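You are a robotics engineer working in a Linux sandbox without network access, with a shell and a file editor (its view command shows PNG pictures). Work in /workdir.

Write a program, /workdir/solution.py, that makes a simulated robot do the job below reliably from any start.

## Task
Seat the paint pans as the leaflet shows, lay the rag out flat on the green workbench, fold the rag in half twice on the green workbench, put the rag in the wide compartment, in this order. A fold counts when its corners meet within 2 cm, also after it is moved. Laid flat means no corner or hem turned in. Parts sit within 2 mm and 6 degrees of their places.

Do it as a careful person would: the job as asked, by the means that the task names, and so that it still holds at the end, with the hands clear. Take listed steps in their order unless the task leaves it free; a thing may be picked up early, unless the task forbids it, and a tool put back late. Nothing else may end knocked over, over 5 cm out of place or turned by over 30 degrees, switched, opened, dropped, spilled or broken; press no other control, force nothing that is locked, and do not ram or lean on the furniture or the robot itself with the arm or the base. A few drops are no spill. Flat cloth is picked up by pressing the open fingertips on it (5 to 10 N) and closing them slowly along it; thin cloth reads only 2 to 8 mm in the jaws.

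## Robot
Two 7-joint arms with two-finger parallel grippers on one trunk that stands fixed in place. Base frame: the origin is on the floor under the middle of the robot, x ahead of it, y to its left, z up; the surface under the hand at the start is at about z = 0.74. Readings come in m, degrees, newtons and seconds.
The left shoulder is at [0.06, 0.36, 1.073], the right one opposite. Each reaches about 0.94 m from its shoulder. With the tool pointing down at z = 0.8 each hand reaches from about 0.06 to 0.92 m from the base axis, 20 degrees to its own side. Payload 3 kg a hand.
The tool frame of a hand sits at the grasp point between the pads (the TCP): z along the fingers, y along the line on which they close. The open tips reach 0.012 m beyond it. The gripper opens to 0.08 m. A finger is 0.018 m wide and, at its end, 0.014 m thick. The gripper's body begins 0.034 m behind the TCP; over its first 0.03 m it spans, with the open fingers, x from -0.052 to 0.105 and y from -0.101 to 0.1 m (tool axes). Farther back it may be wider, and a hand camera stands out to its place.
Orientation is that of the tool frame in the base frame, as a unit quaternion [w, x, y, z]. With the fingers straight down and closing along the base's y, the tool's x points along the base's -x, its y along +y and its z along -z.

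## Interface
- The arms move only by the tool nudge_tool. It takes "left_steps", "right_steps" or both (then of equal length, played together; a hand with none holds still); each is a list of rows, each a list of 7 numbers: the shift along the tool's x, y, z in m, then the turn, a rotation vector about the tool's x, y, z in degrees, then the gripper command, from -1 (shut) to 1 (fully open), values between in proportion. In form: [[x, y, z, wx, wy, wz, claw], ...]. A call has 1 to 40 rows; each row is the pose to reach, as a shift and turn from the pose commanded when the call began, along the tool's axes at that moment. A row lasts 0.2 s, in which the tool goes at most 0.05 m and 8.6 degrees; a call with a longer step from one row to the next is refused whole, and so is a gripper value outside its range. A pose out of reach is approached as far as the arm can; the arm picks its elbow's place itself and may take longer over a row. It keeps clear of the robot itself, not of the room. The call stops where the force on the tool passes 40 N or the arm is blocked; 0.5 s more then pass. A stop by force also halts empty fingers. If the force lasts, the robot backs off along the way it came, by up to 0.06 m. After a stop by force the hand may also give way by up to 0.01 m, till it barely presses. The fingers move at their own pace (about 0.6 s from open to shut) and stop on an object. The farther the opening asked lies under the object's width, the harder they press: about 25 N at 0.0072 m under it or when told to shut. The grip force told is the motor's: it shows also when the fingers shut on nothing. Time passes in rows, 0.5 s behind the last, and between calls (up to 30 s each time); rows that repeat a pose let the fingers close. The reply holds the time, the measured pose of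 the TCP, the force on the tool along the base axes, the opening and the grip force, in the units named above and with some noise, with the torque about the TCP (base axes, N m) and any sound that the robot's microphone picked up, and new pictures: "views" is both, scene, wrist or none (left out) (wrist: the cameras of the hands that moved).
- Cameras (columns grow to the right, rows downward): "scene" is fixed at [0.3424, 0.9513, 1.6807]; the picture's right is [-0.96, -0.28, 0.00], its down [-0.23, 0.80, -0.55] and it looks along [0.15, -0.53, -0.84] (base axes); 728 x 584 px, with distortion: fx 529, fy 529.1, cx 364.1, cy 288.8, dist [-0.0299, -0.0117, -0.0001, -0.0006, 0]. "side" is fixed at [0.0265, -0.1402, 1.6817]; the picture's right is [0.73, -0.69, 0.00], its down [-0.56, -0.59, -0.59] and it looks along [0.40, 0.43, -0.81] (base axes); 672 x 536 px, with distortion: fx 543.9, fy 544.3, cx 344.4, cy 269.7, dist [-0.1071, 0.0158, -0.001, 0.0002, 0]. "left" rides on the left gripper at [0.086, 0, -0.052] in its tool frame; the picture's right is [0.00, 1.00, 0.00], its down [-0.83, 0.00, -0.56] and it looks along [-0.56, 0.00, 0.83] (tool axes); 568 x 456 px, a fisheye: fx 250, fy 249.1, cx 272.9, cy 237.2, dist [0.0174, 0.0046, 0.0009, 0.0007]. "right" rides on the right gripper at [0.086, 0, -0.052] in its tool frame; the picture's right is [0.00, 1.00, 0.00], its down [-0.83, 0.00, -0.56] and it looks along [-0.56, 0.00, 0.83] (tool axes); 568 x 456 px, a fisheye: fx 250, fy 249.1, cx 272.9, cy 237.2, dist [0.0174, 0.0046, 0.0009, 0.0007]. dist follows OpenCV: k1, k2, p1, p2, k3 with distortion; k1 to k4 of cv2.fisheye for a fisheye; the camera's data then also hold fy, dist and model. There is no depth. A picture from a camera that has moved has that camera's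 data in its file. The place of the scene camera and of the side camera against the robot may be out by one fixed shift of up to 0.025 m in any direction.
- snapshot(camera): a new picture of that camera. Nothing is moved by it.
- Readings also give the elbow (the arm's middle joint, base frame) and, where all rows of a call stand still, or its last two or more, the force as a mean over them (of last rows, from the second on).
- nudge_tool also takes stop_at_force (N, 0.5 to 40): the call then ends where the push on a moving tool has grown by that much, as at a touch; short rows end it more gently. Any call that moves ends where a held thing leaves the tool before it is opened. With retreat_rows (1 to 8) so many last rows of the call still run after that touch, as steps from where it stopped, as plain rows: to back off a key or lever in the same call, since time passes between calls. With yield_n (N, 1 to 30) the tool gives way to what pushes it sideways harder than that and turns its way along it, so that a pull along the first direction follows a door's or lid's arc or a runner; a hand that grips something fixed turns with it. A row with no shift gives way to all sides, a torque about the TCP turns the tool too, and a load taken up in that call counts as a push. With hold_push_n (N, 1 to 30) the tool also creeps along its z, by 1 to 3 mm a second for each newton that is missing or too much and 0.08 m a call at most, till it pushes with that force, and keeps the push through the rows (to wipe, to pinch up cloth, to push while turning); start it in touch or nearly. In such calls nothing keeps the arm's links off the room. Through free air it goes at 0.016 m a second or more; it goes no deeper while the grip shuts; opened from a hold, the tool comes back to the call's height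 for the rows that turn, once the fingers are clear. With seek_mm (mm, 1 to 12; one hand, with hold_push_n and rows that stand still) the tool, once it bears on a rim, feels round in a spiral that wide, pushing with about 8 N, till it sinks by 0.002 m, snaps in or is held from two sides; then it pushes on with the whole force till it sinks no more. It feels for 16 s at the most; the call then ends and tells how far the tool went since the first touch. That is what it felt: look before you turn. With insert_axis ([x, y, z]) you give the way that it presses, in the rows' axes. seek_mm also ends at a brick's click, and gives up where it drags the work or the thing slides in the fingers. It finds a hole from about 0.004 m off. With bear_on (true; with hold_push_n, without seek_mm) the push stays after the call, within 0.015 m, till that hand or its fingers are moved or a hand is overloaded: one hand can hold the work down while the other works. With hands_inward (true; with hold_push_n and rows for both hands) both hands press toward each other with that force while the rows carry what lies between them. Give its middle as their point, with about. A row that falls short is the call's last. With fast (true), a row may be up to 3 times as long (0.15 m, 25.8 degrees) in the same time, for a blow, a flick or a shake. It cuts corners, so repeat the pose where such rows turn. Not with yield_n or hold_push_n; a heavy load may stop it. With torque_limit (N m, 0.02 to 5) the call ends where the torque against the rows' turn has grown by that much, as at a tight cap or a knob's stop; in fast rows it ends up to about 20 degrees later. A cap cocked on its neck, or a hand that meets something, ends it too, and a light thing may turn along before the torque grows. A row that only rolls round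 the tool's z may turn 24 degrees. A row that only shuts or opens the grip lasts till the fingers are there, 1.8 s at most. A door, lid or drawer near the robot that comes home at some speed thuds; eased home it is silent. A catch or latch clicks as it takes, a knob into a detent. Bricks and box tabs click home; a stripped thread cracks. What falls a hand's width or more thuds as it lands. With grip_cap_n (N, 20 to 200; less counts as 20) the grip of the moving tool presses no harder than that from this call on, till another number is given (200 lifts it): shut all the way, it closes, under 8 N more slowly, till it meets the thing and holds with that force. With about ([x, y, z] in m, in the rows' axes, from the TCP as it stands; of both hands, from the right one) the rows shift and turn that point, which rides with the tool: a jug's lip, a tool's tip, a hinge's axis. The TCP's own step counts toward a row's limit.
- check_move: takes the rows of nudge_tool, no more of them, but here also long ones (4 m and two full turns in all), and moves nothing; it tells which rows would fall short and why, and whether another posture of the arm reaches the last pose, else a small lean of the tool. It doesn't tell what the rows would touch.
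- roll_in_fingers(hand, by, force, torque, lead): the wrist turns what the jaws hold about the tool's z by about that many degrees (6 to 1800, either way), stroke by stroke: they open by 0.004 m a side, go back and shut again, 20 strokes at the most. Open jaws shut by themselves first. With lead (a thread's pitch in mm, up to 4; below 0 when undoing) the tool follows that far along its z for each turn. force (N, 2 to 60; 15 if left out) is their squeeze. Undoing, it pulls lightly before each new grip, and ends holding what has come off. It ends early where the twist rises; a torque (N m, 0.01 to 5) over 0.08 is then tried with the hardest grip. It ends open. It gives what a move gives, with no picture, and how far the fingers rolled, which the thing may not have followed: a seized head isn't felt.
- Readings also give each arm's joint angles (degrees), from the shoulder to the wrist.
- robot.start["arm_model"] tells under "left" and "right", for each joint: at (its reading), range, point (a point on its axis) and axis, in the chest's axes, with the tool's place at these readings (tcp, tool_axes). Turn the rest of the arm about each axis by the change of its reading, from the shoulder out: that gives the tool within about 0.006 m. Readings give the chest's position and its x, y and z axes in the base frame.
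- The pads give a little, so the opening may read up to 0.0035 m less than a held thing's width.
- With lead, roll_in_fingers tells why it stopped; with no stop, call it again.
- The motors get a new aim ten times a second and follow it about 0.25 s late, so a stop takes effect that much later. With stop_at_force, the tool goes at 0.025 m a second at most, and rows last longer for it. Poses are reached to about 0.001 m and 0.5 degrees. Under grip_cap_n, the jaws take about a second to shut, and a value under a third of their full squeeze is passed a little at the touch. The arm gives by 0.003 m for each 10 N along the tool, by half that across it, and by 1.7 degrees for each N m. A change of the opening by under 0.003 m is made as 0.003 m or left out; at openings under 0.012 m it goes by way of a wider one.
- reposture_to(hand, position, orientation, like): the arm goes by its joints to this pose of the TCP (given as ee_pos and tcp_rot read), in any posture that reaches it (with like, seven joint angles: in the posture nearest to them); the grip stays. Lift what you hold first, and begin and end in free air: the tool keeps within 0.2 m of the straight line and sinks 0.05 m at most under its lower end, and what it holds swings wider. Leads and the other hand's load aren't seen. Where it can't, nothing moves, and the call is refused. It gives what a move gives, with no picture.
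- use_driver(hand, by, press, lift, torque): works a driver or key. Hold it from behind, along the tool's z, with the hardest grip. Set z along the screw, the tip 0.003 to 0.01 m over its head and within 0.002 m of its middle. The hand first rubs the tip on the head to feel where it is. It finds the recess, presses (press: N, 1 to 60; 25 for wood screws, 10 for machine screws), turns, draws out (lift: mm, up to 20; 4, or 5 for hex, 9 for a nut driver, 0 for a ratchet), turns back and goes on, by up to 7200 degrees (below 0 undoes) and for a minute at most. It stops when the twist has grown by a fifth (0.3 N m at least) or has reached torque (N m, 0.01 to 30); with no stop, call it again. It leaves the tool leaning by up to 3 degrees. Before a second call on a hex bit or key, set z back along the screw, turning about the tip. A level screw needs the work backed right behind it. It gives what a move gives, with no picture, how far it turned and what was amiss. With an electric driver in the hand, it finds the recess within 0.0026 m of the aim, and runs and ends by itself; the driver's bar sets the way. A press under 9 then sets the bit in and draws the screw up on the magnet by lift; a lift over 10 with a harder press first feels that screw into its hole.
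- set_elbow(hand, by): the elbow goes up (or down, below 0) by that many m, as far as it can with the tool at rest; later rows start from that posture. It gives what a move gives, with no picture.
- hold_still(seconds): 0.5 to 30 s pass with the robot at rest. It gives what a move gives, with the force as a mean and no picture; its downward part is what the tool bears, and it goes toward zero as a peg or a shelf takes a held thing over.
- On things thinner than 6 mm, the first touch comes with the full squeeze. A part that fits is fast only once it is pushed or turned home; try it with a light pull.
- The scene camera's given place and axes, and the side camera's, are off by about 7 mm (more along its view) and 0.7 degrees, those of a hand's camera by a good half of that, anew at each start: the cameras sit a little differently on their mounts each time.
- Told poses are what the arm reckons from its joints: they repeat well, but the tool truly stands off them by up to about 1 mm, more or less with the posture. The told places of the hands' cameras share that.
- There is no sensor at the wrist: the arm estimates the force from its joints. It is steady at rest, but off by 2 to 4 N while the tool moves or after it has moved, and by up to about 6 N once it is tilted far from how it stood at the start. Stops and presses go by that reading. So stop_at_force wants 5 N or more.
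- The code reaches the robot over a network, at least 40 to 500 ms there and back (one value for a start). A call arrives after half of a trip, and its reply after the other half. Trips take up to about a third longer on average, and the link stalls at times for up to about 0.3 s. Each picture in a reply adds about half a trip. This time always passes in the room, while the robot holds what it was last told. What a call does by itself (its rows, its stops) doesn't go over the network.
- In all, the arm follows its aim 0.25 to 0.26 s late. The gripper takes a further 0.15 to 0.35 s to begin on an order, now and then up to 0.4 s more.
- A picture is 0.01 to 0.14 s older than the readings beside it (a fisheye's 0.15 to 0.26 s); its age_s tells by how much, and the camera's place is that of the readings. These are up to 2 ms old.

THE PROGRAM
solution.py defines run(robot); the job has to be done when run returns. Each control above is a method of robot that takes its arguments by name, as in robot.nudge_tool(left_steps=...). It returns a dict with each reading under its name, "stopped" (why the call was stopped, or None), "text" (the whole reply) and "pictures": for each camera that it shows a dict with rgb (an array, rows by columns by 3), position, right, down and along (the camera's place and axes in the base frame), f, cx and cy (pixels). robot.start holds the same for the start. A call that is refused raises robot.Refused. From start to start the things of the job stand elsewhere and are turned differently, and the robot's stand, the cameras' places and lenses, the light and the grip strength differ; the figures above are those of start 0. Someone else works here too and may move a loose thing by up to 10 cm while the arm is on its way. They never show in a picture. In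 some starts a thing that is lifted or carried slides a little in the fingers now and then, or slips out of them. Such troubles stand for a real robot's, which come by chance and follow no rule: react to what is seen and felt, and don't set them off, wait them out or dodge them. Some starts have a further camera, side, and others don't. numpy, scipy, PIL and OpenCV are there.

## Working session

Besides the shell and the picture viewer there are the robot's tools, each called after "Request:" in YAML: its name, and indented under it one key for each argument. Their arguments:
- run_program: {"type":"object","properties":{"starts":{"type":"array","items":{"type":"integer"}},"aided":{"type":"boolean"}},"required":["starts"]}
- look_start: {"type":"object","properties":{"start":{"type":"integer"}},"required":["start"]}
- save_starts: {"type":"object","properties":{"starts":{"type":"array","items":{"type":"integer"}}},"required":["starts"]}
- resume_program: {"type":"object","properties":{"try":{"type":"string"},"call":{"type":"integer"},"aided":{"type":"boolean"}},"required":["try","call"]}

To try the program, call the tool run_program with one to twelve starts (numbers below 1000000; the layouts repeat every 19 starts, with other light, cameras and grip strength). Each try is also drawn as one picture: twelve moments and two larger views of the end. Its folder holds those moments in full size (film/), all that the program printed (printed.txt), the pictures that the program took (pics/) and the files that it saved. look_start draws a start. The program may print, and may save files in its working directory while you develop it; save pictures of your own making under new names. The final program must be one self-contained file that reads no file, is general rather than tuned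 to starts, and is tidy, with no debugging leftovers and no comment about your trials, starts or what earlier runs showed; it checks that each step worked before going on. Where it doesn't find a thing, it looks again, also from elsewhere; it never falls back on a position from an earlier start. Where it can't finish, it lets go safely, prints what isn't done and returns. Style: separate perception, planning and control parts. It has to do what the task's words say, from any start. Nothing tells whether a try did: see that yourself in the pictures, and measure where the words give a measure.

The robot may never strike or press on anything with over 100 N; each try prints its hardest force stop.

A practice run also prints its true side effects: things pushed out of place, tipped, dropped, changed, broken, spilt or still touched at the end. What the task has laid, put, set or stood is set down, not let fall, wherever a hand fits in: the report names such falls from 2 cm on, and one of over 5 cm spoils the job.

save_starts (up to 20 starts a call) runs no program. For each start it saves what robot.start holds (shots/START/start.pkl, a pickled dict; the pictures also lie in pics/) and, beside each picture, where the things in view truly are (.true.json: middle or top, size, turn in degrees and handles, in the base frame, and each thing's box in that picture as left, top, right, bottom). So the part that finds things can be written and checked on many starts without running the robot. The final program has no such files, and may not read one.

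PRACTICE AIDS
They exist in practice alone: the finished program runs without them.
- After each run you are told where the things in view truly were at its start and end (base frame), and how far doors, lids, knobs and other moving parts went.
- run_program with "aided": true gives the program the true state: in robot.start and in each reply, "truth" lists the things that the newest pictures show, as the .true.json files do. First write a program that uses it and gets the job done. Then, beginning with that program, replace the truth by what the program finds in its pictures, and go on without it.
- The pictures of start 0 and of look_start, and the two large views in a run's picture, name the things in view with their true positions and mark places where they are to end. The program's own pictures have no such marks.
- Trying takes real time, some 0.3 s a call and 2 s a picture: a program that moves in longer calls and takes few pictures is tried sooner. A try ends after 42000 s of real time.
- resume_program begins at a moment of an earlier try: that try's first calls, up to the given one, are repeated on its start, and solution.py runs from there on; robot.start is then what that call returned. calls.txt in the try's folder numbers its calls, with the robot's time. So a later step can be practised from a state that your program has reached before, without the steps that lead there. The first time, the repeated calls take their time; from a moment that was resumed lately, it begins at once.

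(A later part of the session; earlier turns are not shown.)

```bash
cd /workdir && cat src/b_geometry.py src/c_view.py src/d_paint.py
```

```text
# ======================================================================================
# Geometry
# ======================================================================================

UP = np.array([0.0, 0.0, 1.0])


def length(vector):
    return float(np.linalg.norm(vector))


def unit(vector):
    return np.asarray(vector, float) / (length(vector) + 1e-12)


def heading(vector):
    return float(np.degrees(np.arctan2(vector[1], vector[0])))


def toward(angle):
    return np.array([np.cos(np.radians(angle)), np.sin(np.radians(angle))])


def square_to(vector):
    return np.array([-vector[1], vector[0]])


def crossing(first, second):
    """Where two lines meet, each given by a point and a direction."""
    steps = np.linalg.lstsq(np.transpose([first[1], -second[1]]), second[0] - first[0], rcond=None)[0]
    return first[0] + steps[0] * first[1]


def at_height(point, z):
    return np.array([point[0], point[1], z])


def wrapped(angle, middle=0.0, period=360.0):
    """The angle, changed by whole periods, that lies nearest to middle."""
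    return (angle - middle + period / 2) % period - period / 2 + middle


def turned(rotation_vector):
    return Rotation.from_rotvec(rotation_vector, degrees=True).as_matrix()


@dataclass(frozen=True)
class Frame:
    """A place and three axes, which are the columns of a matrix."""
    origin: np.ndarray
    axes: np.ndarray

    @staticmethod
    def level(origin, yaw):
        return Frame(np.asarray(origin, float), turned(UP * yaw))

    @property
    def yaw(self):
        return heading(self.axes[:, 0])

    @property
    def tilt(self):
        return float(np.degrees(np.arccos(min(1.0, abs(self.axes[2, 2])))))

    def to_base(self, points):
        return self.origin + np.asarray(points) @ self.axes.T

    def to_local(self, points):
        return (np.asarray(points) - self.origin) @ self.axes

    def moved(self, shift, turn=(0.0, 0.0, 0.0)):
        """This frame shifted and turned along its own axes."""
        return Frame(self.to_base(shift), self.axes @ turned(turn))

    def carrying(self, other):
        return Frame(self.to_base(other.origin), self.axes @ other.axes)

    def inverse(self):
        return Frame(-self.origin @ self.axes, self.axes.T)


@dataclass(frozen=True)
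class Pose:
    """A pose of a hand. At yaw 0 it closes along y and its camera looks along x.

    The yaw is not wrapped, so it also tells which way round the wrist has turned. The lean is
    a level vector: the direction in which the top of the hand leans, and by how many degrees.
    An opening of None leaves the fingers as they are.
    """
    position: np.ndarray
    yaw: float
    lean: tuple = (0.0, 0.0)
    opening: float = None

    @staticmethod
    def of(frame, near_yaw, opening=None):
        back = -frame.axes[:, 2]
        lean = unit(back[:2]) * frame.tilt
        upright = turned([lean[1], -lean[0], 0.0]) @ frame.axes
        return Pose(frame.origin, wrapped(heading(-upright[:, 0]), near_yaw), lean, opening)

    @property
    def frame(self):
        upright = turned(UP * self.yaw) @ np.diag([-1.0, 1.0, -1.0])
        return Frame(np.asarray(self.position, float), turned([-self.lean[1], self.lean[0], 0.0]) @ upright)

    def shifted(self, shift):
        return replace(self, position=self.position + np.asarray(shift))

    def backed(self, distance):
        return self.shifted(-distance * self.frame.axes[:, 2])

    def at(self, z):
        return replace(self, position=at_height(self.position, z))

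    def opened(self, opening):
        return replace(self, opening=opening)

    def blend(self, other, share):
        def mix(a, b):
            return np.asarray(a) + (np.asarray(b) - np.asarray(a)) * share
        return Pose(mix(self.position, other.position), float(mix(self.yaw, other.yaw)),
                    mix(self.lean, other.lean), other.opening)


# ======================================================================================
# Perception: pictures
# ======================================================================================

class Mount:
    """How far a camera sits off its told pose: a shift and a turn along its own axes."""

    def __init__(self):
        self.error = np.zeros(6)


class View:
    """A picture from a hand's fisheye camera, with the means to relate it to places."""

    def __init__(self, picture, mount):
        self.rgb = np.asarray(picture["rgb"], np.float32)
        left, _, right = np.linalg.svd(np.array([picture[key] for key in ("right", "down", "along")], float).T)
        self.told = Frame(np.array(picture["position"], float), left @ right)
        self.focal = np.array([picture["f"], picture.get("fy", picture["f"])])
        self.middle = np.array([picture["cx"], picture["cy"]])
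        self.lens = np.array([*picture.get("dist", [0.0] * 4)[3::-1], 1.0])
        self.mount = mount

    @property
    def camera(self):
        return self.told.moved(self.mount.error[:3], self.mount.error[3:])

    def negative(self):
        """The same view with light and dark exchanged."""
        view = copy(self)
        view.rgb = 255 - self.rgb
        return view

    def project(self, points):
        local = self.camera.to_local(points)
        radius = np.hypot(local[..., 0], local[..., 1]) + 1e-12
        angle = np.arctan2(radius, local[..., 2])
        spread = angle * np.polyval(self.lens, angle ** 2) / radius
        return local[..., :2] * spread[..., None] * self.focal + self.middle

    def rays(self, pixels):
        flat = (np.asarray(pixels, float) - self.middle) / self.focal
        radius = np.linalg.norm(flat, axis=-1, keepdims=True) + 1e-12
        angle = radius
        for _ in range(5):
            angle = radius / np.polyval(self.lens, angle ** 2)
        return np.concatenate([flat * np.sin(angle) / radius, np.cos(angle)], -1) @ self.camera.axes.T

    def on_plane(self, pixels, frame):
        """Where the rays of these pixels meet the frame's xy plane, in that frame."""
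        eye, rays = frame.to_local(self.camera.origin), self.rays(pixels) @ frame.axes
        return eye - rays * (eye[2] / rays[..., 2:])

    def colours(self, points):
        pixels = self.project(points).astype(np.float32)
        rows = pixels.reshape(-1, pixels.shape[-2], 2)
        colours = cv2.remap(self.rgb, rows[..., 0], rows[..., 1], cv2.INTER_CUBIC)
        return np.maximum(colours, 0.0).reshape(*pixels.shape[:-1], 3)

    def shows(self, points):
        """Whether the points lie within the picture and above the gripper's body in it."""
        pixels = self.project(points)
        local = self.camera.to_local(points)
        height, width = self.rgb.shape[:2]
        return ((pixels > 2).all(-1) & (pixels < [width - 3, height - 3]).all(-1)
                & (np.linalg.norm((pixels - self.middle) / self.focal, axis=-1) < 1.1)
                & (local[..., 1] < 0.85 * local[..., 2]))


class Grid:
    """A level raster: its rows run along x and its columns along y."""

    def __init__(self, middle, half, z, step):
        self.step, self.z = step, z
        self.corner = np.asarray(middle[:2], float) - half
        self.shape = tuple(np.round(2 * np.broadcast_to(half, 2) / step).astype(int))

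    def points(self):
        return self.place(np.moveaxis(np.indices(self.shape), 0, -1))

    def place(self, cells):
        flat = self.corner + np.asarray(cells, float) * self.step
        return np.concatenate([flat, np.full(flat.shape[:-1] + (1,), self.z)], -1)

    def cell(self, points):
        return (np.asarray(points)[..., :2] - self.corner) / self.step

    def read(self, image, points):
        cells = np.moveaxis(self.cell(points), -1, 0)
        return ndimage.map_coordinates(image.astype(np.float32), cells.reshape(2, -1), order=1).reshape(cells.shape[1:])


# ======================================================================================
# Perception: the tray and the pans
# ======================================================================================

BLOOM = 0.17  # pixels by which a pale area spreads into a dark one


def patch_colour(view, frame, half):
    spots = np.array([[a * half[0], b * half[1], 0.0] for a, b in product(np.linspace(-0.6, 0.6, 5), repeat=2)])
    return np.median(view.colours(frame.to_base(spots)), axis=0)


def trace_rectangle(view, frame, half, reach, counts):
    """Finds where a coloured rectangle meets its pale border, within reach of where it is expected.

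    Gives a row for each edge point: its pixel, its outward normal, and metres per pixel there.
    """
    inside = patch_colour(view, frame, half)
    weights = np.array([0.3, 0.59, 0.11])
    if inside @ weights > 110:
        weights = np.clip(inside.max() + 10 - inside, 1, None)
        weights = weights / weights.sum()
    offsets = np.linspace(-reach, reach, 61)
    step = offsets[1] - offsets[0]
    found = []
    for axis, side in product((0, 1), (1, -1)):
        normal, along = side * np.eye(3)[axis], np.eye(3)[1 - axis]
        feet = half[axis] * normal + np.linspace(-1, 1, counts[axis])[:, None] * (half[1 - axis] - 0.003) * along
        lines = feet[:, None] + offsets[:, None] * normal
        shade = np.mean([view.colours(frame.to_base(lines + s * along)) for s in (-0.0007, 0, 0.0007)], 0) @ weights
        ends = view.project(frame.to_base(lines[len(lines) // 2, [0, -1]]))
        scale = 2 * reach / max(length(ends[1] - ends[0]), 1.0)
        slope = ndimage.gaussian_filter1d(shade, 0.7 * scale / step, order=1, mode="nearest") * scale / step
        for foot, values, rise, seen in zip(feet, shade, slope, view.shows(frame.to_base(feet))):
            peaks = np.flatnonzero((rise[1:-1] > rise[:-2]) & (rise[1:-1] >= rise[2:])
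                                   & (rise[1:-1] > max(5.0, 0.5 * rise.max()))) + 1
            if not seen or not len(peaks):
                continue
            contrast = values - inside @ weights
            if abs(contrast[:peaks[0]]).min() < 30 and contrast[peaks[0]:].max() > 28:
                before, peak, after = rise[peaks[0] - 1:peaks[0] + 2]
                offset = offsets[peaks[0]] + step * (before - after) / (2 * (before - 2 * peak + after))
                edge = foot + (offset + BLOOM * scale) * normal
                found.append([*view.project(frame.to_base(edge)), *normal[:2], scale])
    return np.array(found).reshape(-1, 5)


def edge_errors(view, edges, frame, half, middles=0.0):
    """How many pixels the edge points lie outside rectangles with these middles in the frame."""
    local = (view.on_plane(edges[:, :2], frame) - middles)[:, :2]
    return ((local * edges[:, 2:4]).sum(1) - abs(edges[:, 2:4]) @ half) / edges[:, 4]


def find_tray(view, z, near=None):
    """Looks for the pattern of wells and swatches, near a frame if one is given. Gives the tray's rough frame, or None."""
    grid = Grid(view.camera.origin, 0.42, z, 0.002) if near is None else Grid(near.to_base([0.03, 0, 0]), 0.168, z, 0.002)
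    points = grid.points()
    pale = cv2.GaussianBlur(view.colours(points).min(-1) * view.shows(points), (0, 0), 1.0)
    stamp = Grid((0.0, 0.0), 0.14, 0.0, grid.step)
    middle = at_height((TRAY_LOW + TRAY_HIGH) / 2, 0.0)
    best_score, best = 0.55 if near is None else 0.35, None
    for yaw in range(-180, 180, 5) if near is None else [near.yaw]:
        local = (stamp.points() @ turned(UP * yaw) + middle)[..., None, :2]
        dark = ((abs(local - WELLS[:, :2]) < WELL_HALF).all(-1) | (abs(local - SWATCHES[:, :2]) < SWATCH_HALF).all(-1))
        mask = ((local[..., 0, :] > TRAY_LOW) & (local[..., 0, :] < TRAY_HIGH)).all(-1)
        pattern = cv2.GaussianBlur((~dark.any(-1)).astype(np.float32), (0, 0), 1.0)
        scores = cv2.matchTemplate(pale, pattern, cv2.TM_CCOEFF_NORMED, mask=mask.astype(np.float32))
        scores[~(abs(scores) <= 1.0)] = 0.0
        cell = np.array(np.unravel_index(scores.argmax(), scores.shape))
        if scores.max() > best_score:
            best_score = scores.max()
            best = Frame.level(grid.place(cell + stamp.cell((0.0, 0.0))), yaw).moved(-middle)
    return best


def trace_swatches(view, tray, reach):
    """The edge points of all swatches, and for each the middle of its swatch."""
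    edges = [trace_rectangle(view, tray.moved(middle), SWATCH_HALF, reach, (5, 3)) for middle in SWATCHES]
    return view, np.concatenate(edges), np.repeat(SWATCHES, [len(e) for e in edges], axis=0)


def fit_traces(traces, tray, tolerance, calibrate=False):
    """Fits the tray's frame to traced swatches. Gives it, and how many points of each trace agree with it.

    With calibrate, the error of the camera's mount is fitted along with it.
    """
    mount = traces[0][0].mount

    def placed(change):
        return tray.moved(change[:3], UP * change[3])

    def errors(change):
        if calibrate:
            mount.error = change[4:]
        return [edge_errors(view, edges, placed(change), SWATCH_HALF, middles) for view, edges, middles in traces]

    scales = np.array([0.001] * 3 + [0.3] + ([0.001] * 3 + [0.3] * 3 if calibrate else []))
    start = np.concatenate([np.zeros(4), mount.error if calibrate else []])
    change = least_squares(lambda change: np.concatenate([*errors(change), change / scales / 20]), start,
                           x_scale=scales, loss="cauchy", f_scale=tolerance).x
    return placed(change), [np.sum(abs(part) < 0.8) for part in errors(change)]


def fit_tray(view, tray, reaches=(0.005, 0.003, 0.0015)):
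    """Refines the tray's frame in one view. Gives None where the swatches don't bear it out."""
    for reach in reaches:
        tray, (agreeing,) = fit_traces([trace_swatches(view, tray, reach)], tray, 300 * reach)
    return tray if agreeing >= 50 else None


def calibrate_on_tray(views, tray):
    """Fits the camera's mount and the tray's frame to views from all round. Gives None unless they all agree."""
    traces = []
    for view in views:
        rough = find_tray(view, tray.origin[2], tray)
        own = rough and fit_tray(view, rough, (0.005, 0.003))
        if own:
            traces.append(trace_swatches(view, own, 0.003))
    if len(traces) < len(views) - 1:
        return None
    tray, _ = fit_traces(traces, tray, 20.0, calibrate=True)
    for tolerance in (0.9, 0.45):
        tray, agreeing = fit_traces([trace_swatches(view, tray, 0.003) for view in views], tray, tolerance, calibrate=True)
    return tray if min(agreeing) >= 90 else None


def colour_distance(seen, swatch):
    """How unlike a swatch a colour is, allowing for other brightness and for white glare."""
    seen, swatch = (np.clip(seen, 1, None) / 255) ** 2.2, (np.clip(swatch, 1, None) / 255) ** 2.2
    gains, glares = np.meshgrid(np.linspace(-0.7, 0.9, 17), np.linspace(-0.1, 0.7, 33))
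    model = np.exp(gains)[..., None] * swatch + (glares * abs(glares))[..., None]
    misfit = np.linalg.norm(np.clip(model, 0, None) ** (1 / 2.2) - seen ** (1 / 2.2), axis=-1) * 255
    return float(np.sqrt(misfit ** 2 + (18 * gains) ** 2 + (35 * glares) ** 2).min())


class Palette:
    """The colours of the swatches, and that of the wooden floor that shows in an empty well."""

    def __init__(self, views, tray):
        colours = np.array([[patch_colour(view, tray.moved(middle), SWATCH_HALF) for view in views] for middle in SWATCHES])
        odd = np.linalg.norm(colours - np.median(colours, axis=1, keepdims=True), axis=-1) > 45
        self.swatches = colours[np.arange(len(colours)), (colours.min(-1) + 255 * odd).argmin(1)]
        self.wood = np.median([patch_colour(view, tray.moved(at_height(well, FLOOR_LEVEL)), 0.8 * PAINT_HALF)
                               for view in views for well in WELLS], axis=0)

    def distance(self, colour, well):
        return colour_distance(colour, self.swatches[well])

    def is_wood(self, colour):
        likest = min(self.swatches, key=lambda swatch: colour_distance(colour, swatch))
        return (colour_distance(colour, self.wood) < 14
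                and length(unit(colour) - unit(self.wood)) < length(unit(colour) - unit(likest)))


@dataclass(frozen=True)
class Sighting:
    """A pan as one picture shows it."""
    frame: Frame
    colour: np.ndarray
    distance: float


def fit_pan(view, frame, reaches=(0.005, 0.003, 0.0015, 0.0015), half=PAINT_HALF):
    """Fits the frame of a pan's top to the edges of its paint. Gives None where there is none."""
    freedom = np.array([0.02, 0.02, 0.01, 25, 25, 20])
    change = np.zeros(6)

    def errors(trial):
        return edge_errors(view, edges, frame.moved(trial[:3], trial[3:]), half)

    for reach in reaches:
        edges = trace_rectangle(view, frame.moved(change[:3], change[3:]), half, reach, (9, 13))
        if len(edges) < 20:
            return None
        change = least_squares(lambda trial: np.concatenate([errors(trial), 0.6 * trial / freedom]), change,
                               x_scale=freedom, loss="cauchy", f_scale=300 * reach).x
    _, counts = np.unique(edges[abs(errors(change)) < 0.7, 2:4], axis=0, return_counts=True)
    if len(counts) < 4 or counts.min() < 3 or counts.sum() < 28:
        return None
    return frame.moved(change[:3], change[3:])


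def measure_sag(view, pan):
    """How far a pan that is held by its ends has slid down from this frame, by its nearest edge."""
    edges = trace_rectangle(view, pan, PAINT_HALF, 0.009, (1, 13))
    near = edges[edges[:, 3] * pan.to_local(view.camera.origin)[1] > 0]
    if len(near) < 6:
        return 0.0
    sags = np.arange(-0.002, 0.008, 0.0001)
    misfits = [abs(np.median(edge_errors(view, near, pan.moved(-UP * sag), PAINT_HALF))) for sag in sags]
    return float(sags[np.argmin(misfits)])


def even_rectangles(view, tray, middle, half, narrowest):
    """The frames of evenly coloured patches about a place that might be faces of pans."""
    grid = Grid(middle, half, tray.origin[2] + BOARD_LEVEL + PAN_SIZE[2], 0.0007)
    points = grid.points()
    image = view.colours(points)
    offsets = view.camera.origin - points
    steep = view.shows(points) & (np.linalg.norm(offsets[..., :2], axis=-1) < 1.5 * offsets[..., 2])
    slope = np.max([ndimage.gaussian_gradient_magnitude(image[..., c], 1.2) for c in range(3)], axis=0)
    for limit in (7.0, 3.5):
        even = cv2.morphologyEx(((slope < limit) & steep).astype(np.uint8), cv2.MORPH_OPEN, np.ones((7, 7)))
        for outline in cv2.findContours(even, cv2.RETR_LIST, cv2.CHAIN_APPROX_SIMPLE)[0]:
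            box = cv2.minAreaRect(outline[..., ::-1].astype(np.float32))
            short, long = np.sort(box[1]) * grid.step
            if narrowest < short < 0.031 and 0.026 < long < 0.052 and cv2.contourArea(outline) > 0.72 * np.prod(box[1]):
                yield Frame.level(grid.place(box[0]), box[2] + 90 * (box[1][1] > box[1][0]))


def spot_pans(view, tray, middle, half):
    """Finds the pans about a place: evenly coloured rectangles of their size in a pale border."""
    sightings = []
    for guess in even_rectangles(view, tray, middle, half, 0.011):
        if any(length((guess.origin - other.frame.origin)[:2]) < 0.018 for other in sightings):
            continue
        frame = fit_pan(view, guess)
        if frame is not None and frame.tilt < 45 and -0.016 < frame.origin[2] - guess.origin[2] < 0.025:
            sightings.append(Sighting(frame, patch_colour(view, frame, PAINT_HALF), length(frame.origin - view.camera.origin)))
    return sightings


def spot_tipped_pans(view, tray, middle, half):
    """Finds pans that show a white face on top. Gives for each the frame of that face and the pan's size in it."""
    found, negative = [], view.negative()
    for guess in even_rectangles(view, tray, middle, half, 0.006):
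        colour = patch_colour(view, guess, PAINT_HALF / 3)
        if colour.min() < max(90, 0.7 * colour.max()) or any(length((guess.origin - frame.origin)[:2]) < 0.02 for frame, _ in found):
            continue
        for size in (PAN_SIZE, PAN_SIZE[[0, 2, 1]]):
            ray = view.camera.origin - guess.origin
            frame = fit_pan(negative, guess.moved(guess.axes.T @ ray * (size[2] - PAN_SIZE[2]) / ray[2]), half=size[:2] / 2)
            if frame is not None and frame.tilt < 45 and -0.016 < frame.origin[2] - guess.origin[2] < 0.04:
                found.append((frame, size))
                break
    return found


def place_tipped_pan(views, tray, near):
    """The top face and the size of a tipped pan, placed where the lines of sight to it meet. None unless two views show it."""
    seen = [(frame, size, unit(frame.origin - view.camera.origin)) for view in views
            for frame, size in spot_tipped_pans(view, tray, near, 0.06) if length((frame.origin - near)[:2]) < 0.025]
    if len(seen) < 2:
        return None
    weights = [np.eye(3) - 0.985 * np.outer(sight, sight) for _, _, sight in seen]
    middle = np.linalg.solve(sum(weights), sum(weight @ frame.origin for weight, (frame, _, _) in zip(weights, seen)))
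    frame, size, _ = min(seen, key=lambda item: length(item[0].origin - middle))
    return Frame.level(middle, frame.yaw) if frame.tilt < 12 else replace(frame, origin=middle), size


def name_pans(sightings, palette, wells):
    """Pairs sightings with the swatches of these wells by colour. Gives the pans' frames by well."""
    nearest = []
    for sighting in sorted(sightings, key=lambda s: s.distance):
        if all(length((sighting.frame.origin - other.frame.origin)[:2]) > 0.02 for other in nearest):
            nearest.append(sighting)
    costs = np.array([[palette.distance(s.colour, well) for well in wells] for s in nearest])
    costs = costs.reshape(len(nearest), len(wells))
    pairs = zip(*linear_sum_assignment(np.minimum(costs, 32)))
    return {wells[column]: nearest[row].frame for row, column in pairs if costs[row, column] < 30}
```

```bash
cd /workdir && cat src/g_plan_paint.py src/m_pans.py
```

```text
# ======================================================================================
# Planning: the pans
# ======================================================================================

@dataclass(frozen=True)
class Block:
    """A box to keep clear of, between two corners in a frame."""
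    frame: Frame
    low: np.ndarray
    high: np.ndarray

    def distance(self, points):
        local = self.frame.to_local(points)
        beyond = np.maximum(np.asarray(self.low) - local, local - np.asarray(self.high))
        return np.linalg.norm(np.maximum(beyond, 0), axis=-1) + np.minimum(beyond.max(-1), 0)


def pan_block(pan, size=PAN_SIZE):
    return Block(pan, size * [-0.5, -0.5, -1], size * [0.5, 0.5, 0])


def set_blocks(tray, board):
    """The bench, the board with its rails, the box with its walls, and the tray."""
    (board_low, board_high), (low, high) = BOARD, BOX
    fixed = [((-1, -1, BENCH_LEVEL - 0.1), (1, 1, BENCH_LEVEL)), BOARD]
    for y in (board_low[1], board_high[1] - RAIL_WIDTH):
        fixed.append(((board_low[0], y, BOARD_LEVEL), (board_high[0], y + RAIL_WIDTH, RAIL_LEVEL)))
    loose = [(low, at_height(high, FLOOR_LEVEL)), (at_height(TRAY_LOW, FLOOR_LEVEL), at_height(TRAY_HIGH, 0.0))]
    for y in (low[1], TRAY_HIGH[1], high[1] - WALL):
        loose.append(((low[0], y, low[2]), (high[0], y + WALL, high[2])))
    for x in (low[0], high[0] - WALL):
        loose.append(((x, low[1], low[2]), (x + WALL, high[1], high[2])))
    return [Block(board, *pair) for pair in fixed] + [Block(tray, *pair) for pair in loose]


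def hand_points(opening):
    """Points on the fingers and on the face of the gripper's body, in the tool frame."""
    heights, thicknesses = np.transpose(FINGER_PROFILE)
    points = [(x, side * (opening / 2 + share * np.interp(height, heights, thicknesses)), TIP_REACH - height)
              for height in (0.0, 0.004, 0.009, 0.015, 0.02, 0.026, 0.031)
              for side in (1, -1) for share in (0.0, 0.33, 0.67, 1.0)
              for x in np.linspace(-0.5, 0.5, 4) * FINGER_WIDTH]
    points += [(x, y, TIP_REACH - heights[-1]) for xs, ys in BODY_SPANS
               for x in np.linspace(*xs, 4) for y in np.linspace(*ys, 9)]
    return np.array(points)


def clearance(pose, blocks):
    points = pose.frame.to_base(hand_points(pose.opening))
    return min(float(block.distance(points).min()) for block in blocks)


def viewpoint(target, yaw, pitch, distance, opening=MAX_OPENING):
    """The pose whose camera looks at the target from this far. More pitch looks more steeply down."""
    pose = Pose(np.zeros(3), yaw, pitch * toward(yaw), opening)
    return pose.shifted(target - pose.frame.to_base(CAMERA_PLACE + distance * CAMERA_AXIS))


@dataclass(frozen=True)
class PanGrasp:
    """A way to take a pan. A direct one holds it so that it can go straight into its well."""
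    pose: Pose
    width: float
    direct: bool
    room: float
    score: float


def pan_grasp_options(pan, size, shoulder, easy_yaw):
    """Grasps of a pan with their drawbacks, the clearance aside.

    The hand closes along one of the pan's axes and may swing about it. Swung away from the
    shoulder, it reaches pans for which the elbow would have to bend too far.
    """
    for by_ends, half_turn in product((True, False), (0, 180)):
        square = pan.moved(np.zeros(3), UP * (half_turn + 90 * by_ends)).moved(np.zeros(3), (0, 180, 0))
        width = size[0 if by_ends else 1]
        upright = np.degrees(np.arctan2(-square.axes[2, 0], -square.axes[2, 2]))
        for swing in {0.0, *np.round(upright + np.array([0, 10, -10, 18, -18, 25, -25]))}:
            tool = square.moved(np.zeros(3), (0, swing, 0))
            pose = Pose.of(tool, easy_yaw)
            reach = length((pose.backed(WRIST_LENGTH).position - shoulder)[:2])
            if abs(pose.yaw - easy_yaw) > 135 or reach < 0.27:
                continue
            direct = by_ends and abs(swing) < 13
            drawback = (0.0013 * (not direct) + 0.035 * max(0.0, 0.33 - reach) + 1.5e-5 * abs(swing)
                        + 0.6e-5 * tool.tilt + 4e-6 * abs(pose.yaw - easy_yaw))
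            slides = (0.0, 0.004, -0.004) if by_ends else (0.0, 0.006, -0.006, 0.012, -0.012)
            for slack, offset, slide, overlap in product((0.01, 0.006), (0, 0.0015, -0.0015), slides, (0.008, 0.0055)):
                tips = square.to_base((slide, offset, overlap - 0.004 * abs(np.sin(np.radians(swing)))))
                extra = 0.2 * abs(offset) + 0.12 * abs(slide) + 0.3 * (0.008 - overlap) + 0.01 * (0.01 - slack)
                yield (drawback + extra, width, direct,
                       replace(pose, position=tips - TIP_REACH * tool.axes[:, 2], opening=width + slack))


def settled(pan):
    """A pan's frame without the small tilts that are noise, or that the jaws take out."""
    if pan.tilt < 5.5:
        return Frame.level(pan.origin, pan.yaw)
    rise = np.degrees(np.arcsin(pan.axes[2, 0]))
    return pan.moved(np.zeros(3), (0, rise, 0)) if abs(rise) < 11 else pan


def turned_alike(a, b):
    return abs(a.yaw - b.yaw) < 20 and length(np.subtract(a.lean, b.lean)) < 5


def plan_pan_grasp(pan, obstacles, shoulder, easy_yaw, barred=(), favoured=None, size=PAN_SIZE):
    """The best grasp of a pan. Grasps turned like a barred pose are out; like the favoured one, preferred."""
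    blocks = [pan_block(pan, size)] + [block for block in obstacles if block.distance(pan.origin) < 0.14]
    options = [(drawback - 0.003 * (favoured is not None and turned_alike(pose, favoured)), width, direct, pose)
               for drawback, width, direct, pose in pan_grasp_options(pan, size, shoulder, easy_yaw)
               if not any(turned_alike(pose, bad) for bad in barred)]
    best = None
    for drawback, width, direct, pose in sorted(options, key=lambda option: option[0]):
        if best is not None and best.score >= -drawback:
            break
        room = clearance(pose, blocks)
        score = -drawback - 0.5 * max(0.0, 0.003 - room) - 4 * max(0.0, 0.002 - room)
        if best is None or score > best.score:
            best = PanGrasp(pose, width, direct, room, score)
    return best


def fingertip_height(pose):
    """The height of the lowest corner of the fingers, with a pan between them."""
    return float(pose.frame.to_base(hand_points(PAN_SIZE[0]))[:, 2].min())


def carrying_pose(held, goal, near_yaw):
    """The pose that puts a pan, whose frame in the tool is held, on goal, either way round."""
    poses = [Pose.of(goal.moved(np.zeros(3), UP * turn).carrying(held.inverse()), near_yaw) for turn in (0, 180)]
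    return min(poses, key=lambda pose: abs(pose.yaw - near_yaw))


def seat_frame(tray, well):
    """The frame of a pan that sits in this well."""
    return tray.moved(at_height(WELLS[well], FLOOR_LEVEL + PAN_SIZE[2]))


def is_over_tray(pan, tray):
    place = tray.to_local(pan.origin)[:2]
    return bool((place > TRAY_LOW - 0.01).all() and (place < TRAY_HIGH + 0.01).all())


def is_seated(pan, tray, well):
    offset = seat_frame(tray, well).to_local(pan.origin)
    twist = wrapped(pan.yaw - tray.yaw, period=180)
    return length(offset[:2]) < 0.003 and offset[2] < 0.0016 and abs(twist) < 3 and pan.tilt < 6.5


def parking_frame(tray, others):
    """A free place for a pan on the floor of the wide compartment."""
    places = [tray.moved(COMPARTMENT_MIDDLE + [-0.015, y, PAN_SIZE[2]]) for y in (0.0, -0.055, 0.055)]
    return max(places, key=lambda place: min([0.05] + [length(place.origin - pan.origin) for pan in others]))


def parking_pose(held, goal, near_yaw):
    """Sets a pan on goal; if it sits very askew in the fingers, on its edge, from which it tips flat."""
    flat = carrying_pose(held, goal, near_yaw)
    pose = replace(flat, lean=unit(flat.lean) * min(length(flat.lean), 24.0))
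    corners = np.array(list(product((-0.5, 0.5), (-0.5, 0.5), (-1.0, 0.0)))) * PAN_SIZE
    lowest = min(pose.frame.carrying(held).to_base(corners)[:, 2].min(), fingertip_height(pose) - 0.001)
    return pose.shifted(UP * (goal.origin[2] - PAN_SIZE[2] - lowest))


def rolling_start(pan, near_yaw):
    """A way to take a tipped pan by its ends that leaves the hand most room to roll it."""
    yaw = wrapped(pan.yaw + 90, near_yaw, 180)
    return Pose(pan.origin, yaw, -10 * toward(yaw))


def plan_roll(held, size, tray, yaw):
    """The pose that lets a tipped pan down in the wide compartment, rolled onto its next face if it is held by its ends."""
    site = tray.to_base(COMPARTMENT_MIDDLE + [0.0, -0.02, 0.0])
    by_ends = abs(held.axes[1, 0]) > 0.7
    pose = Pose(site, yaw, (64 if size[1] > size[2] else 40) * toward(yaw)) if by_ends else Pose(site, yaw + 90)
    corners = held.to_base(size * np.array(list(product((-0.5, 0.5), (-0.5, 0.5), (-1, 0)))))
    lowest = pose.frame.to_base(np.concatenate([corners, hand_points(size[0])]))[:, 2].min()
    return pose.shifted(UP * (site[2] + 0.003 - lowest))


# ======================================================================================
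# Control: seating the pans
# ======================================================================================

class PanWork:
    """Finds the tray and the pans, and seats each pan in the well behind the swatch of its colour."""

    LOOKOUTS = ((0.52, 0.48), (0.60, 0.55), (0.45, 0.35), (0.45, 0.70), (0.35, 0.55))
    # Looks over the paint set, ever farther afield: x and y on the tray, turn, pitch, distance.
    SWEEPS = ([(-0.17, y, 0, 20, 0.2) for y in (-0.02, 0.12, 0.26)],
              [(0.02, y, 0, 15, 0.22) for y in (0.21, 0.0)] + [(-0.17, y, -60, 20, 0.24) for y in (0.05, 0.22)],
              [(x, y, 0, 20, 0.24) for y in (0.42, -0.2) for x in (-0.17, 0.02)])
    FINGERTIP_GAP = 0.0022

    def __init__(self, arms, hand):
        self.arms, self.hand = arms, hand
        self.tray = None
        self.board = None
        self.palette = None
        self.pans = {}
        self.seated = set()

    def run(self):
        self.locate_tray()
        self.survey()
        self.seat_all()

    def seat_all(self):
        """Seats pans till a look at the tray shows all of them in their places."""
        for _ in range(4):
            for well in range(len(WELLS)):
                if well not in self.seated:
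                    self.seat(well)
            self.inspect_tray()
            if len(self.seated) == len(WELLS):
                return
            self.turn_up()
        raise Unfinished(f"{len(WELLS) - len(self.seated)} of the pans are not seated")

    # Moving and looking.

    @property
    def well_yaw(self):
        """The yaw at which the hand closes along the wells."""
        return wrapped(self.tray.yaw - 90, -45, 180)

    def travel(self, goal):
        """Goes to a pose by way of a height that clears everything in the paint set."""
        arms, hand = self.arms, self.hand
        for attempt in range(2):
            now = arms.pose(hand)
            safe = self.tray.origin[2] + 0.042 + 0.0005 * max(length(now.lean), length(goal.lean))
            far = length((goal.position - now.position)[:2]) > 0.025 or abs(goal.yaw - now.yaw) > 15
            if attempt or far and arms.is_wound(hand):
                open_air = arms.shoulders[hand][:2] + 0.42 * unit((self.tray.origin - arms.shoulders[hand])[:2])
                arms.unwind(hand, Pose(at_height(open_air, safe + 0.1), float(np.clip(goal.yaw, -60, 60))))
                now, far = arms.pose(hand), True
            path = [now.at(max(now.position[2], safe)), goal.at(max(goal.position[2], safe))] if far else []
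            arms.go(hand, *path, goal, rest=2)
            if "left the tool" in (arms.reading["stopped"] or ""):
                return False
            if arms.is_at(hand, goal):
                return True
        return False

    def view_from(self, pose):
        self.travel(pose)
        return self.arms.look(self.hand)

    def locate_tray(self):
        """Finds the tray, and calibrates the hand's camera on its swatches."""
        for x, y in self.LOOKOUTS * 2:
            lookout = Pose(np.array([x, y, BENCH_GUESS + 0.28]), 0.0, (3.0, 0.0), MAX_OPENING)
            self.arms.go(self.hand, self.arms.pose(self.hand).at(lookout.position[2] + 0.02), lookout, rest=3)
            views = [self.arms.look(self.hand)]
            rough = find_tray(views[0], BENCH_GUESS - BENCH_LEVEL)
            self.tray = rough and fit_tray(views[0], rough, (0.005, 0.003))
            if self.tray is None:
                continue
            middle = self.tray.to_base([0.012, 0.0, 0.0])
            for turn, pitch in ((170, 12), (90, 18), (0, 26), (0, 0)):
                views.append(self.view_from(viewpoint(middle, self.well_yaw + turn, pitch, 0.175)))
            tray = calibrate_on_tray(views, self.tray)
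            if tray is not None:
                self.tray, self.board, self.palette = tray, tray, Palette(views[1:], tray)
                return
        raise Unfinished("the tray of the paint set was not found")

    def track_tray(self, view):
        """Follows the box, which stands loose on its board. Tells whether this view bore it out."""
        tray = fit_tray(view, self.tray)
        if tray is not None:
            self.tray = tray
            return True
        for turn, distance in ((90, 0.22), (0, 0.3), (140, 0.3)):
            view = self.view_from(viewpoint(self.tray.origin, self.well_yaw + turn, 18, distance, None))
            rough = find_tray(view, self.tray.origin[2])
            tray = None if rough is None else fit_tray(view, rough, (0.006, 0.005, 0.003, 0.0015))
            if tray is not None:
                self.tray = tray
                return False
        raise Unfinished("the tray of the paint set was lost from sight")

    def sight_tray(self):
        """Looks where the tray stands now."""
        self.track_tray(self.view_from(viewpoint(self.tray.origin, self.well_yaw + 90, 18, 0.22)))
        return self.tray

    def sweep(self, spots):
        """Looks at these spots in turn, giving each view with its target."""
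        for x, y, turn, pitch, distance in spots:
            target = self.tray.to_base([x, y, 0.0])
            yield self.view_from(viewpoint(target, self.well_yaw + 90 + turn, pitch, distance)), target

    def find_tipped(self):
        """Looks for a pan that lies on its side or upside down. Gives the frame of its top face and its size, or None."""
        near, middle, far = self.SWEEPS
        known = [seat_frame(self.tray, well).origin for well in self.seated]
        for view, target in self.sweep(middle + near + [(-0.1, y, -90, 28, 0.2) for y in (-0.04, 0.1, 0.24)] + far):
            for frame, _ in spot_tipped_pans(view, self.tray, target, 0.17):
                if any(length((frame.origin - place)[:2]) < 0.012 for place in known):
                    continue
                known.append(frame.origin)
                views = [self.view_from(viewpoint(frame.origin, self.well_yaw + turn, pitch, 0.16))
                         for turn, pitch in ((0, 15), (0, 28), (90, 28), (90, 15), (170, 18))]
                tipped = place_tipped_pan(views, self.tray, frame.origin)
                if tipped is not None:
                    return tipped
        return None

    def survey(self, wanted=None):
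        """Looks over the board for the loose pans, and farther afield while some are missing."""
        wanted = set(range(len(WELLS))) - self.seated if wanted is None else {wanted}
        sightings = []
        for spots in self.SWEEPS:
            for view, target in self.sweep(spots):
                sightings += spot_pans(view, self.tray, target, 0.17)
            self.pans = self.named(sightings)
            if wanted <= set(self.pans):
                return

    def named(self, sightings):
        """The frames of the loose pans among the sightings, by the index of their well."""
        seats = [seat_frame(self.tray, well).origin for well in self.seated]
        loose = [s for s in sightings if all(length(s.frame.origin - seat) > 0.006 for seat in seats)
                 and not (is_over_tray(s.frame, self.tray) and self.palette.is_wood(s.colour))]
        pans = name_pans(loose, self.palette, sorted(set(range(len(WELLS))) - self.seated))
        return {well: settled(pan) for well, pan in pans.items()}

    def inspect_tray(self):
        """Checks all wells from above, and from close by those that leave a doubt."""
        seated = set()
        for x in (-0.016, 0.086):
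            view = self.view_from(viewpoint(self.tray.to_base([x, 0.0, 0.0]), self.well_yaw, 26, 0.16))
            if self.track_tray(view):
                seated |= {well for well in range(len(WELLS)) if self.shows_seated(view, well)}
        self.seated = seated | {well for well in sorted(self.seated - seated) if self.inspect_well(well)}

    def inspect_well(self, well):
        """Tells whether the right pan sits in a well; notes where the pans about it lie if not."""
        for turn, pitch, distance in ((0, 18, 0.14), (90, 22, 0.16), (0, 28, 0.17)):
            seat = seat_frame(self.tray, well).origin
            view = self.view_from(viewpoint(seat, self.well_yaw + turn, pitch, distance, None))
            if not self.track_tray(view):
                continue
            if self.shows_seated(view, well):
                return True
            self.seated.discard(well)
            seen = self.named(spot_pans(view, self.tray, seat, 0.1))
            self.pans.update(seen)
            if well in seen and seen[well].origin[2] > seat[2] + 0.002:
                break
        return False

    def shows_seated(self, view, well):
        pan = fit_pan(view, seat_frame(self.tray, well), (0.002, 0.0015, 0.0015))
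        if pan is None or not is_seated(pan, self.tray, well):
            return False
        colour = patch_colour(view, pan, PAINT_HALF)
        return self.palette.distance(colour, well) < 32 and not self.palette.is_wood(colour)

    # Handling.

    def seat(self, well):
        for _ in range(7):
            if well not in self.pans:
                self.survey(well)
            if well not in self.pans:
                break
            index = self.choose_pan(well)
            grasp, held = self.pick(index)
            if held is None:
                continue
            if index != well or not grasp.direct:
                self.park(index, held)
            elif self.insert(well, held):
                self.seated.add(well)
                self.pans.pop(well, None)
                return

    def obstacles(self, but=None):
        others = [pan for k, pan in self.pans.items() if k != but] + [seat_frame(self.tray, k) for k in self.seated]
        return set_blocks(self.tray, self.board) + [pan_block(pan) for pan in others]

    def grasp_for(self, index, barred=(), favoured=None):
        return plan_pan_grasp(self.pans[index], self.obstacles(index), self.arms.shoulders[self.hand], self.well_yaw + 70, barred, favoured)

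    def choose_pan(self, well):
        """The pan for this well if there is room to take it, else a neighbour that is in its way."""
        distances = {k: length(pan.origin - self.pans[well].origin) for k, pan in self.pans.items()}
        for index in sorted(distances, key=distances.get):
            grasp = self.grasp_for(index) if distances[index] < 0.065 else None
            if grasp is not None and grasp.room > 0.0015:
                return index
        return well

    def approach(self, index):
        """Hovers over a pan and looks at it till the planned grasp is borne out. Gives it, or None."""
        arms, hand = self.arms, self.hand
        barred, looked_from = [], None
        for _ in range(6):
            grasp = self.grasp_for(index, barred, looked_from)
            if grasp is None:
                break
            hover = grasp.pose.backed(0.045)
            if looked_from is not None and arms.is_at(hand, hover, 0.015, 7):
                return grasp
            if not self.travel(hover):
                barred.append(hover)
                continue
            seen = self.named(spot_pans(arms.look(hand), self.tray, self.pans[index].origin, 0.1))
            if index not in seen:
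                above = viewpoint(self.pans[index].origin, self.well_yaw + 90, 25, 0.18)
                seen = self.named(spot_pans(self.view_from(above), self.tray, self.pans[index].origin, 0.15))
            if index not in seen:
                break
            self.pans.update(seen)
            looked_from = hover
        del self.pans[index]
        return None

    def pick(self, index):
        """Takes a pan. Gives the grasp and the pan's frame in the tool, which is None after a miss."""
        grasp = self.approach(index)
        return grasp, grasp and self.take(grasp, self.pans.pop(index))

    def take(self, grasp, pan):
        """Grips a pan from just over it and lifts it. Gives its frame in the tool, or None after a miss."""
        arms, hand = self.arms, self.hand
        arms.go(hand, grasp.pose.backed(0.03), grasp.pose.backed(0.015), rest=1)
        if arms.go(hand, grasp.pose, step=0.005, stop_at_force=9):
            arms.grip([hand], 0.0)
            if abs(arms.width(hand) - grasp.width + 0.001) < 0.003:
                held = arms.pose(hand).frame.inverse().carrying(pan)
                arms.go(hand, grasp.pose.backed(0.03).opened(0.0), step=0.02)
                return replace(held, origin=held.origin * [1, 0, 1])
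            arms.grip([hand], grasp.pose.opening)
        arms.go(hand, grasp.pose.backed(0.045), step=0.02)
        return None

    def turn_up(self):
        """Rolls a pan that has tipped over from face to face, always the same way, till its paint is on top."""
        arms, hand = self.arms, self.hand
        for _ in range(7):
            tipped = self.find_tipped()
            if tipped is None:
                return
            pan, size = tipped
            grasp = plan_pan_grasp(pan, self.obstacles(), arms.shoulders[hand], self.well_yaw + 70,
                                   favoured=rolling_start(pan, self.well_yaw), size=size)
            held = self.take(grasp, pan) if grasp and self.travel(grasp.pose.backed(0.045)) else None
            pose = held and plan_roll(held, size, self.tray, self.well_yaw)
            if pose and self.carry(pose.shifted(UP * 0.03)):
                arms.go(hand, pose, step=0.005, stop_at_force=9)
                self.let_go()
            view, target = next(self.sweep(self.SWEEPS[1]))
            self.pans = self.named(spot_pans(view, self.tray, target, 0.17))
            if self.pans:
                return

    def carry(self, goal):
        """Brings the held pan to a pose. Tells whether it is still between the fingers."""
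        self.travel(goal)
        if self.arms.width(self.hand) > 0.01:
            return True
        self.pans.clear()
        return False

    def let_go(self):
        arms, hand = self.arms, self.hand
        arms.grip([hand], max(arms.width(hand), 0.03) + 0.008)
        arms.go(hand, arms.pose(hand).backed(0.03), step=0.015)

    def park(self, index, held):
        """Sets a pan down in the wide compartment, where there is room to take it by its ends."""
        goal = parking_frame(self.tray, self.pans.values())
        if abs(held.axes[1, 1]) > 0.7:
            goal = goal.moved(np.zeros(3), UP * 90)
        pose = parking_pose(held, goal, self.well_yaw)
        if self.carry(pose.shifted(UP * 0.03)):
            self.arms.go(self.hand, pose.shifted(UP * 0.008), step=0.02)
            self.arms.go(self.hand, pose, step=0.004, stop_at_force=7)
            self.pans[index] = goal
            self.let_go()

    def insert(self, well, held):
        """Lowers the held pan into its well, lets go, and tells whether it sits there."""
        arms, hand = self.arms, self.hand
        for attempt in range(4):
            if not self.carry(carrying_pose(held, seat_frame(self.tray, well), self.well_yaw).shifted(UP * 0.04)):
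                return False
            view = arms.look(hand)
            sag = measure_sag(view, arms.pose(hand).frame.carrying(held))
            if sag > 0.0012:
                held = held.moved(-UP * sag)
            if self.track_tray(view) and self.lower_into(well, held, feel=attempt > 0):
                break
        self.let_go()
        return self.inspect_well(well)

    def lower_into(self, well, held, feel):
        """Goes down as far as the fingers allow, feeling for the well if asked to. Tells whether the pan is in."""
        arms, hand = self.arms, self.hand
        pose = carrying_pose(held, seat_frame(self.tray, well), self.well_yaw)
        rim = pose.position[2] - FLOOR_LEVEL
        lowest = pose.position[2] + max(0.001, self.tray.origin[2] + self.FINGERTIP_GAP - fingertip_height(pose))
        inside = max(lowest + 0.0008, rim - 0.0022)
        arms.go(hand, pose.at(rim + 0.01), step=0.02, rest=1)
        for height in (0.005, 0.003, 0.002):
            arms.slide(hand, at_height(pose.position, rim + height), rest=1)
            if length((arms.pose(hand).position - pose.position)[:2]) < 0.0003:
                break
        arms.slide(hand, at_height(pose.position, lowest), step=0.003, stop_at_force=7)
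        if not feel or arms.pose(hand).position[2] < inside:
            return arms.pose(hand).position[2] < inside
        arms.grip([hand], 0.0, hold_push_n=5, seek_mm=3)
        place = arms.pose(hand).position
        arms.slide(hand, at_height(place, max(lowest, place[2] + 0.001)))
        return place[2] < inside
```

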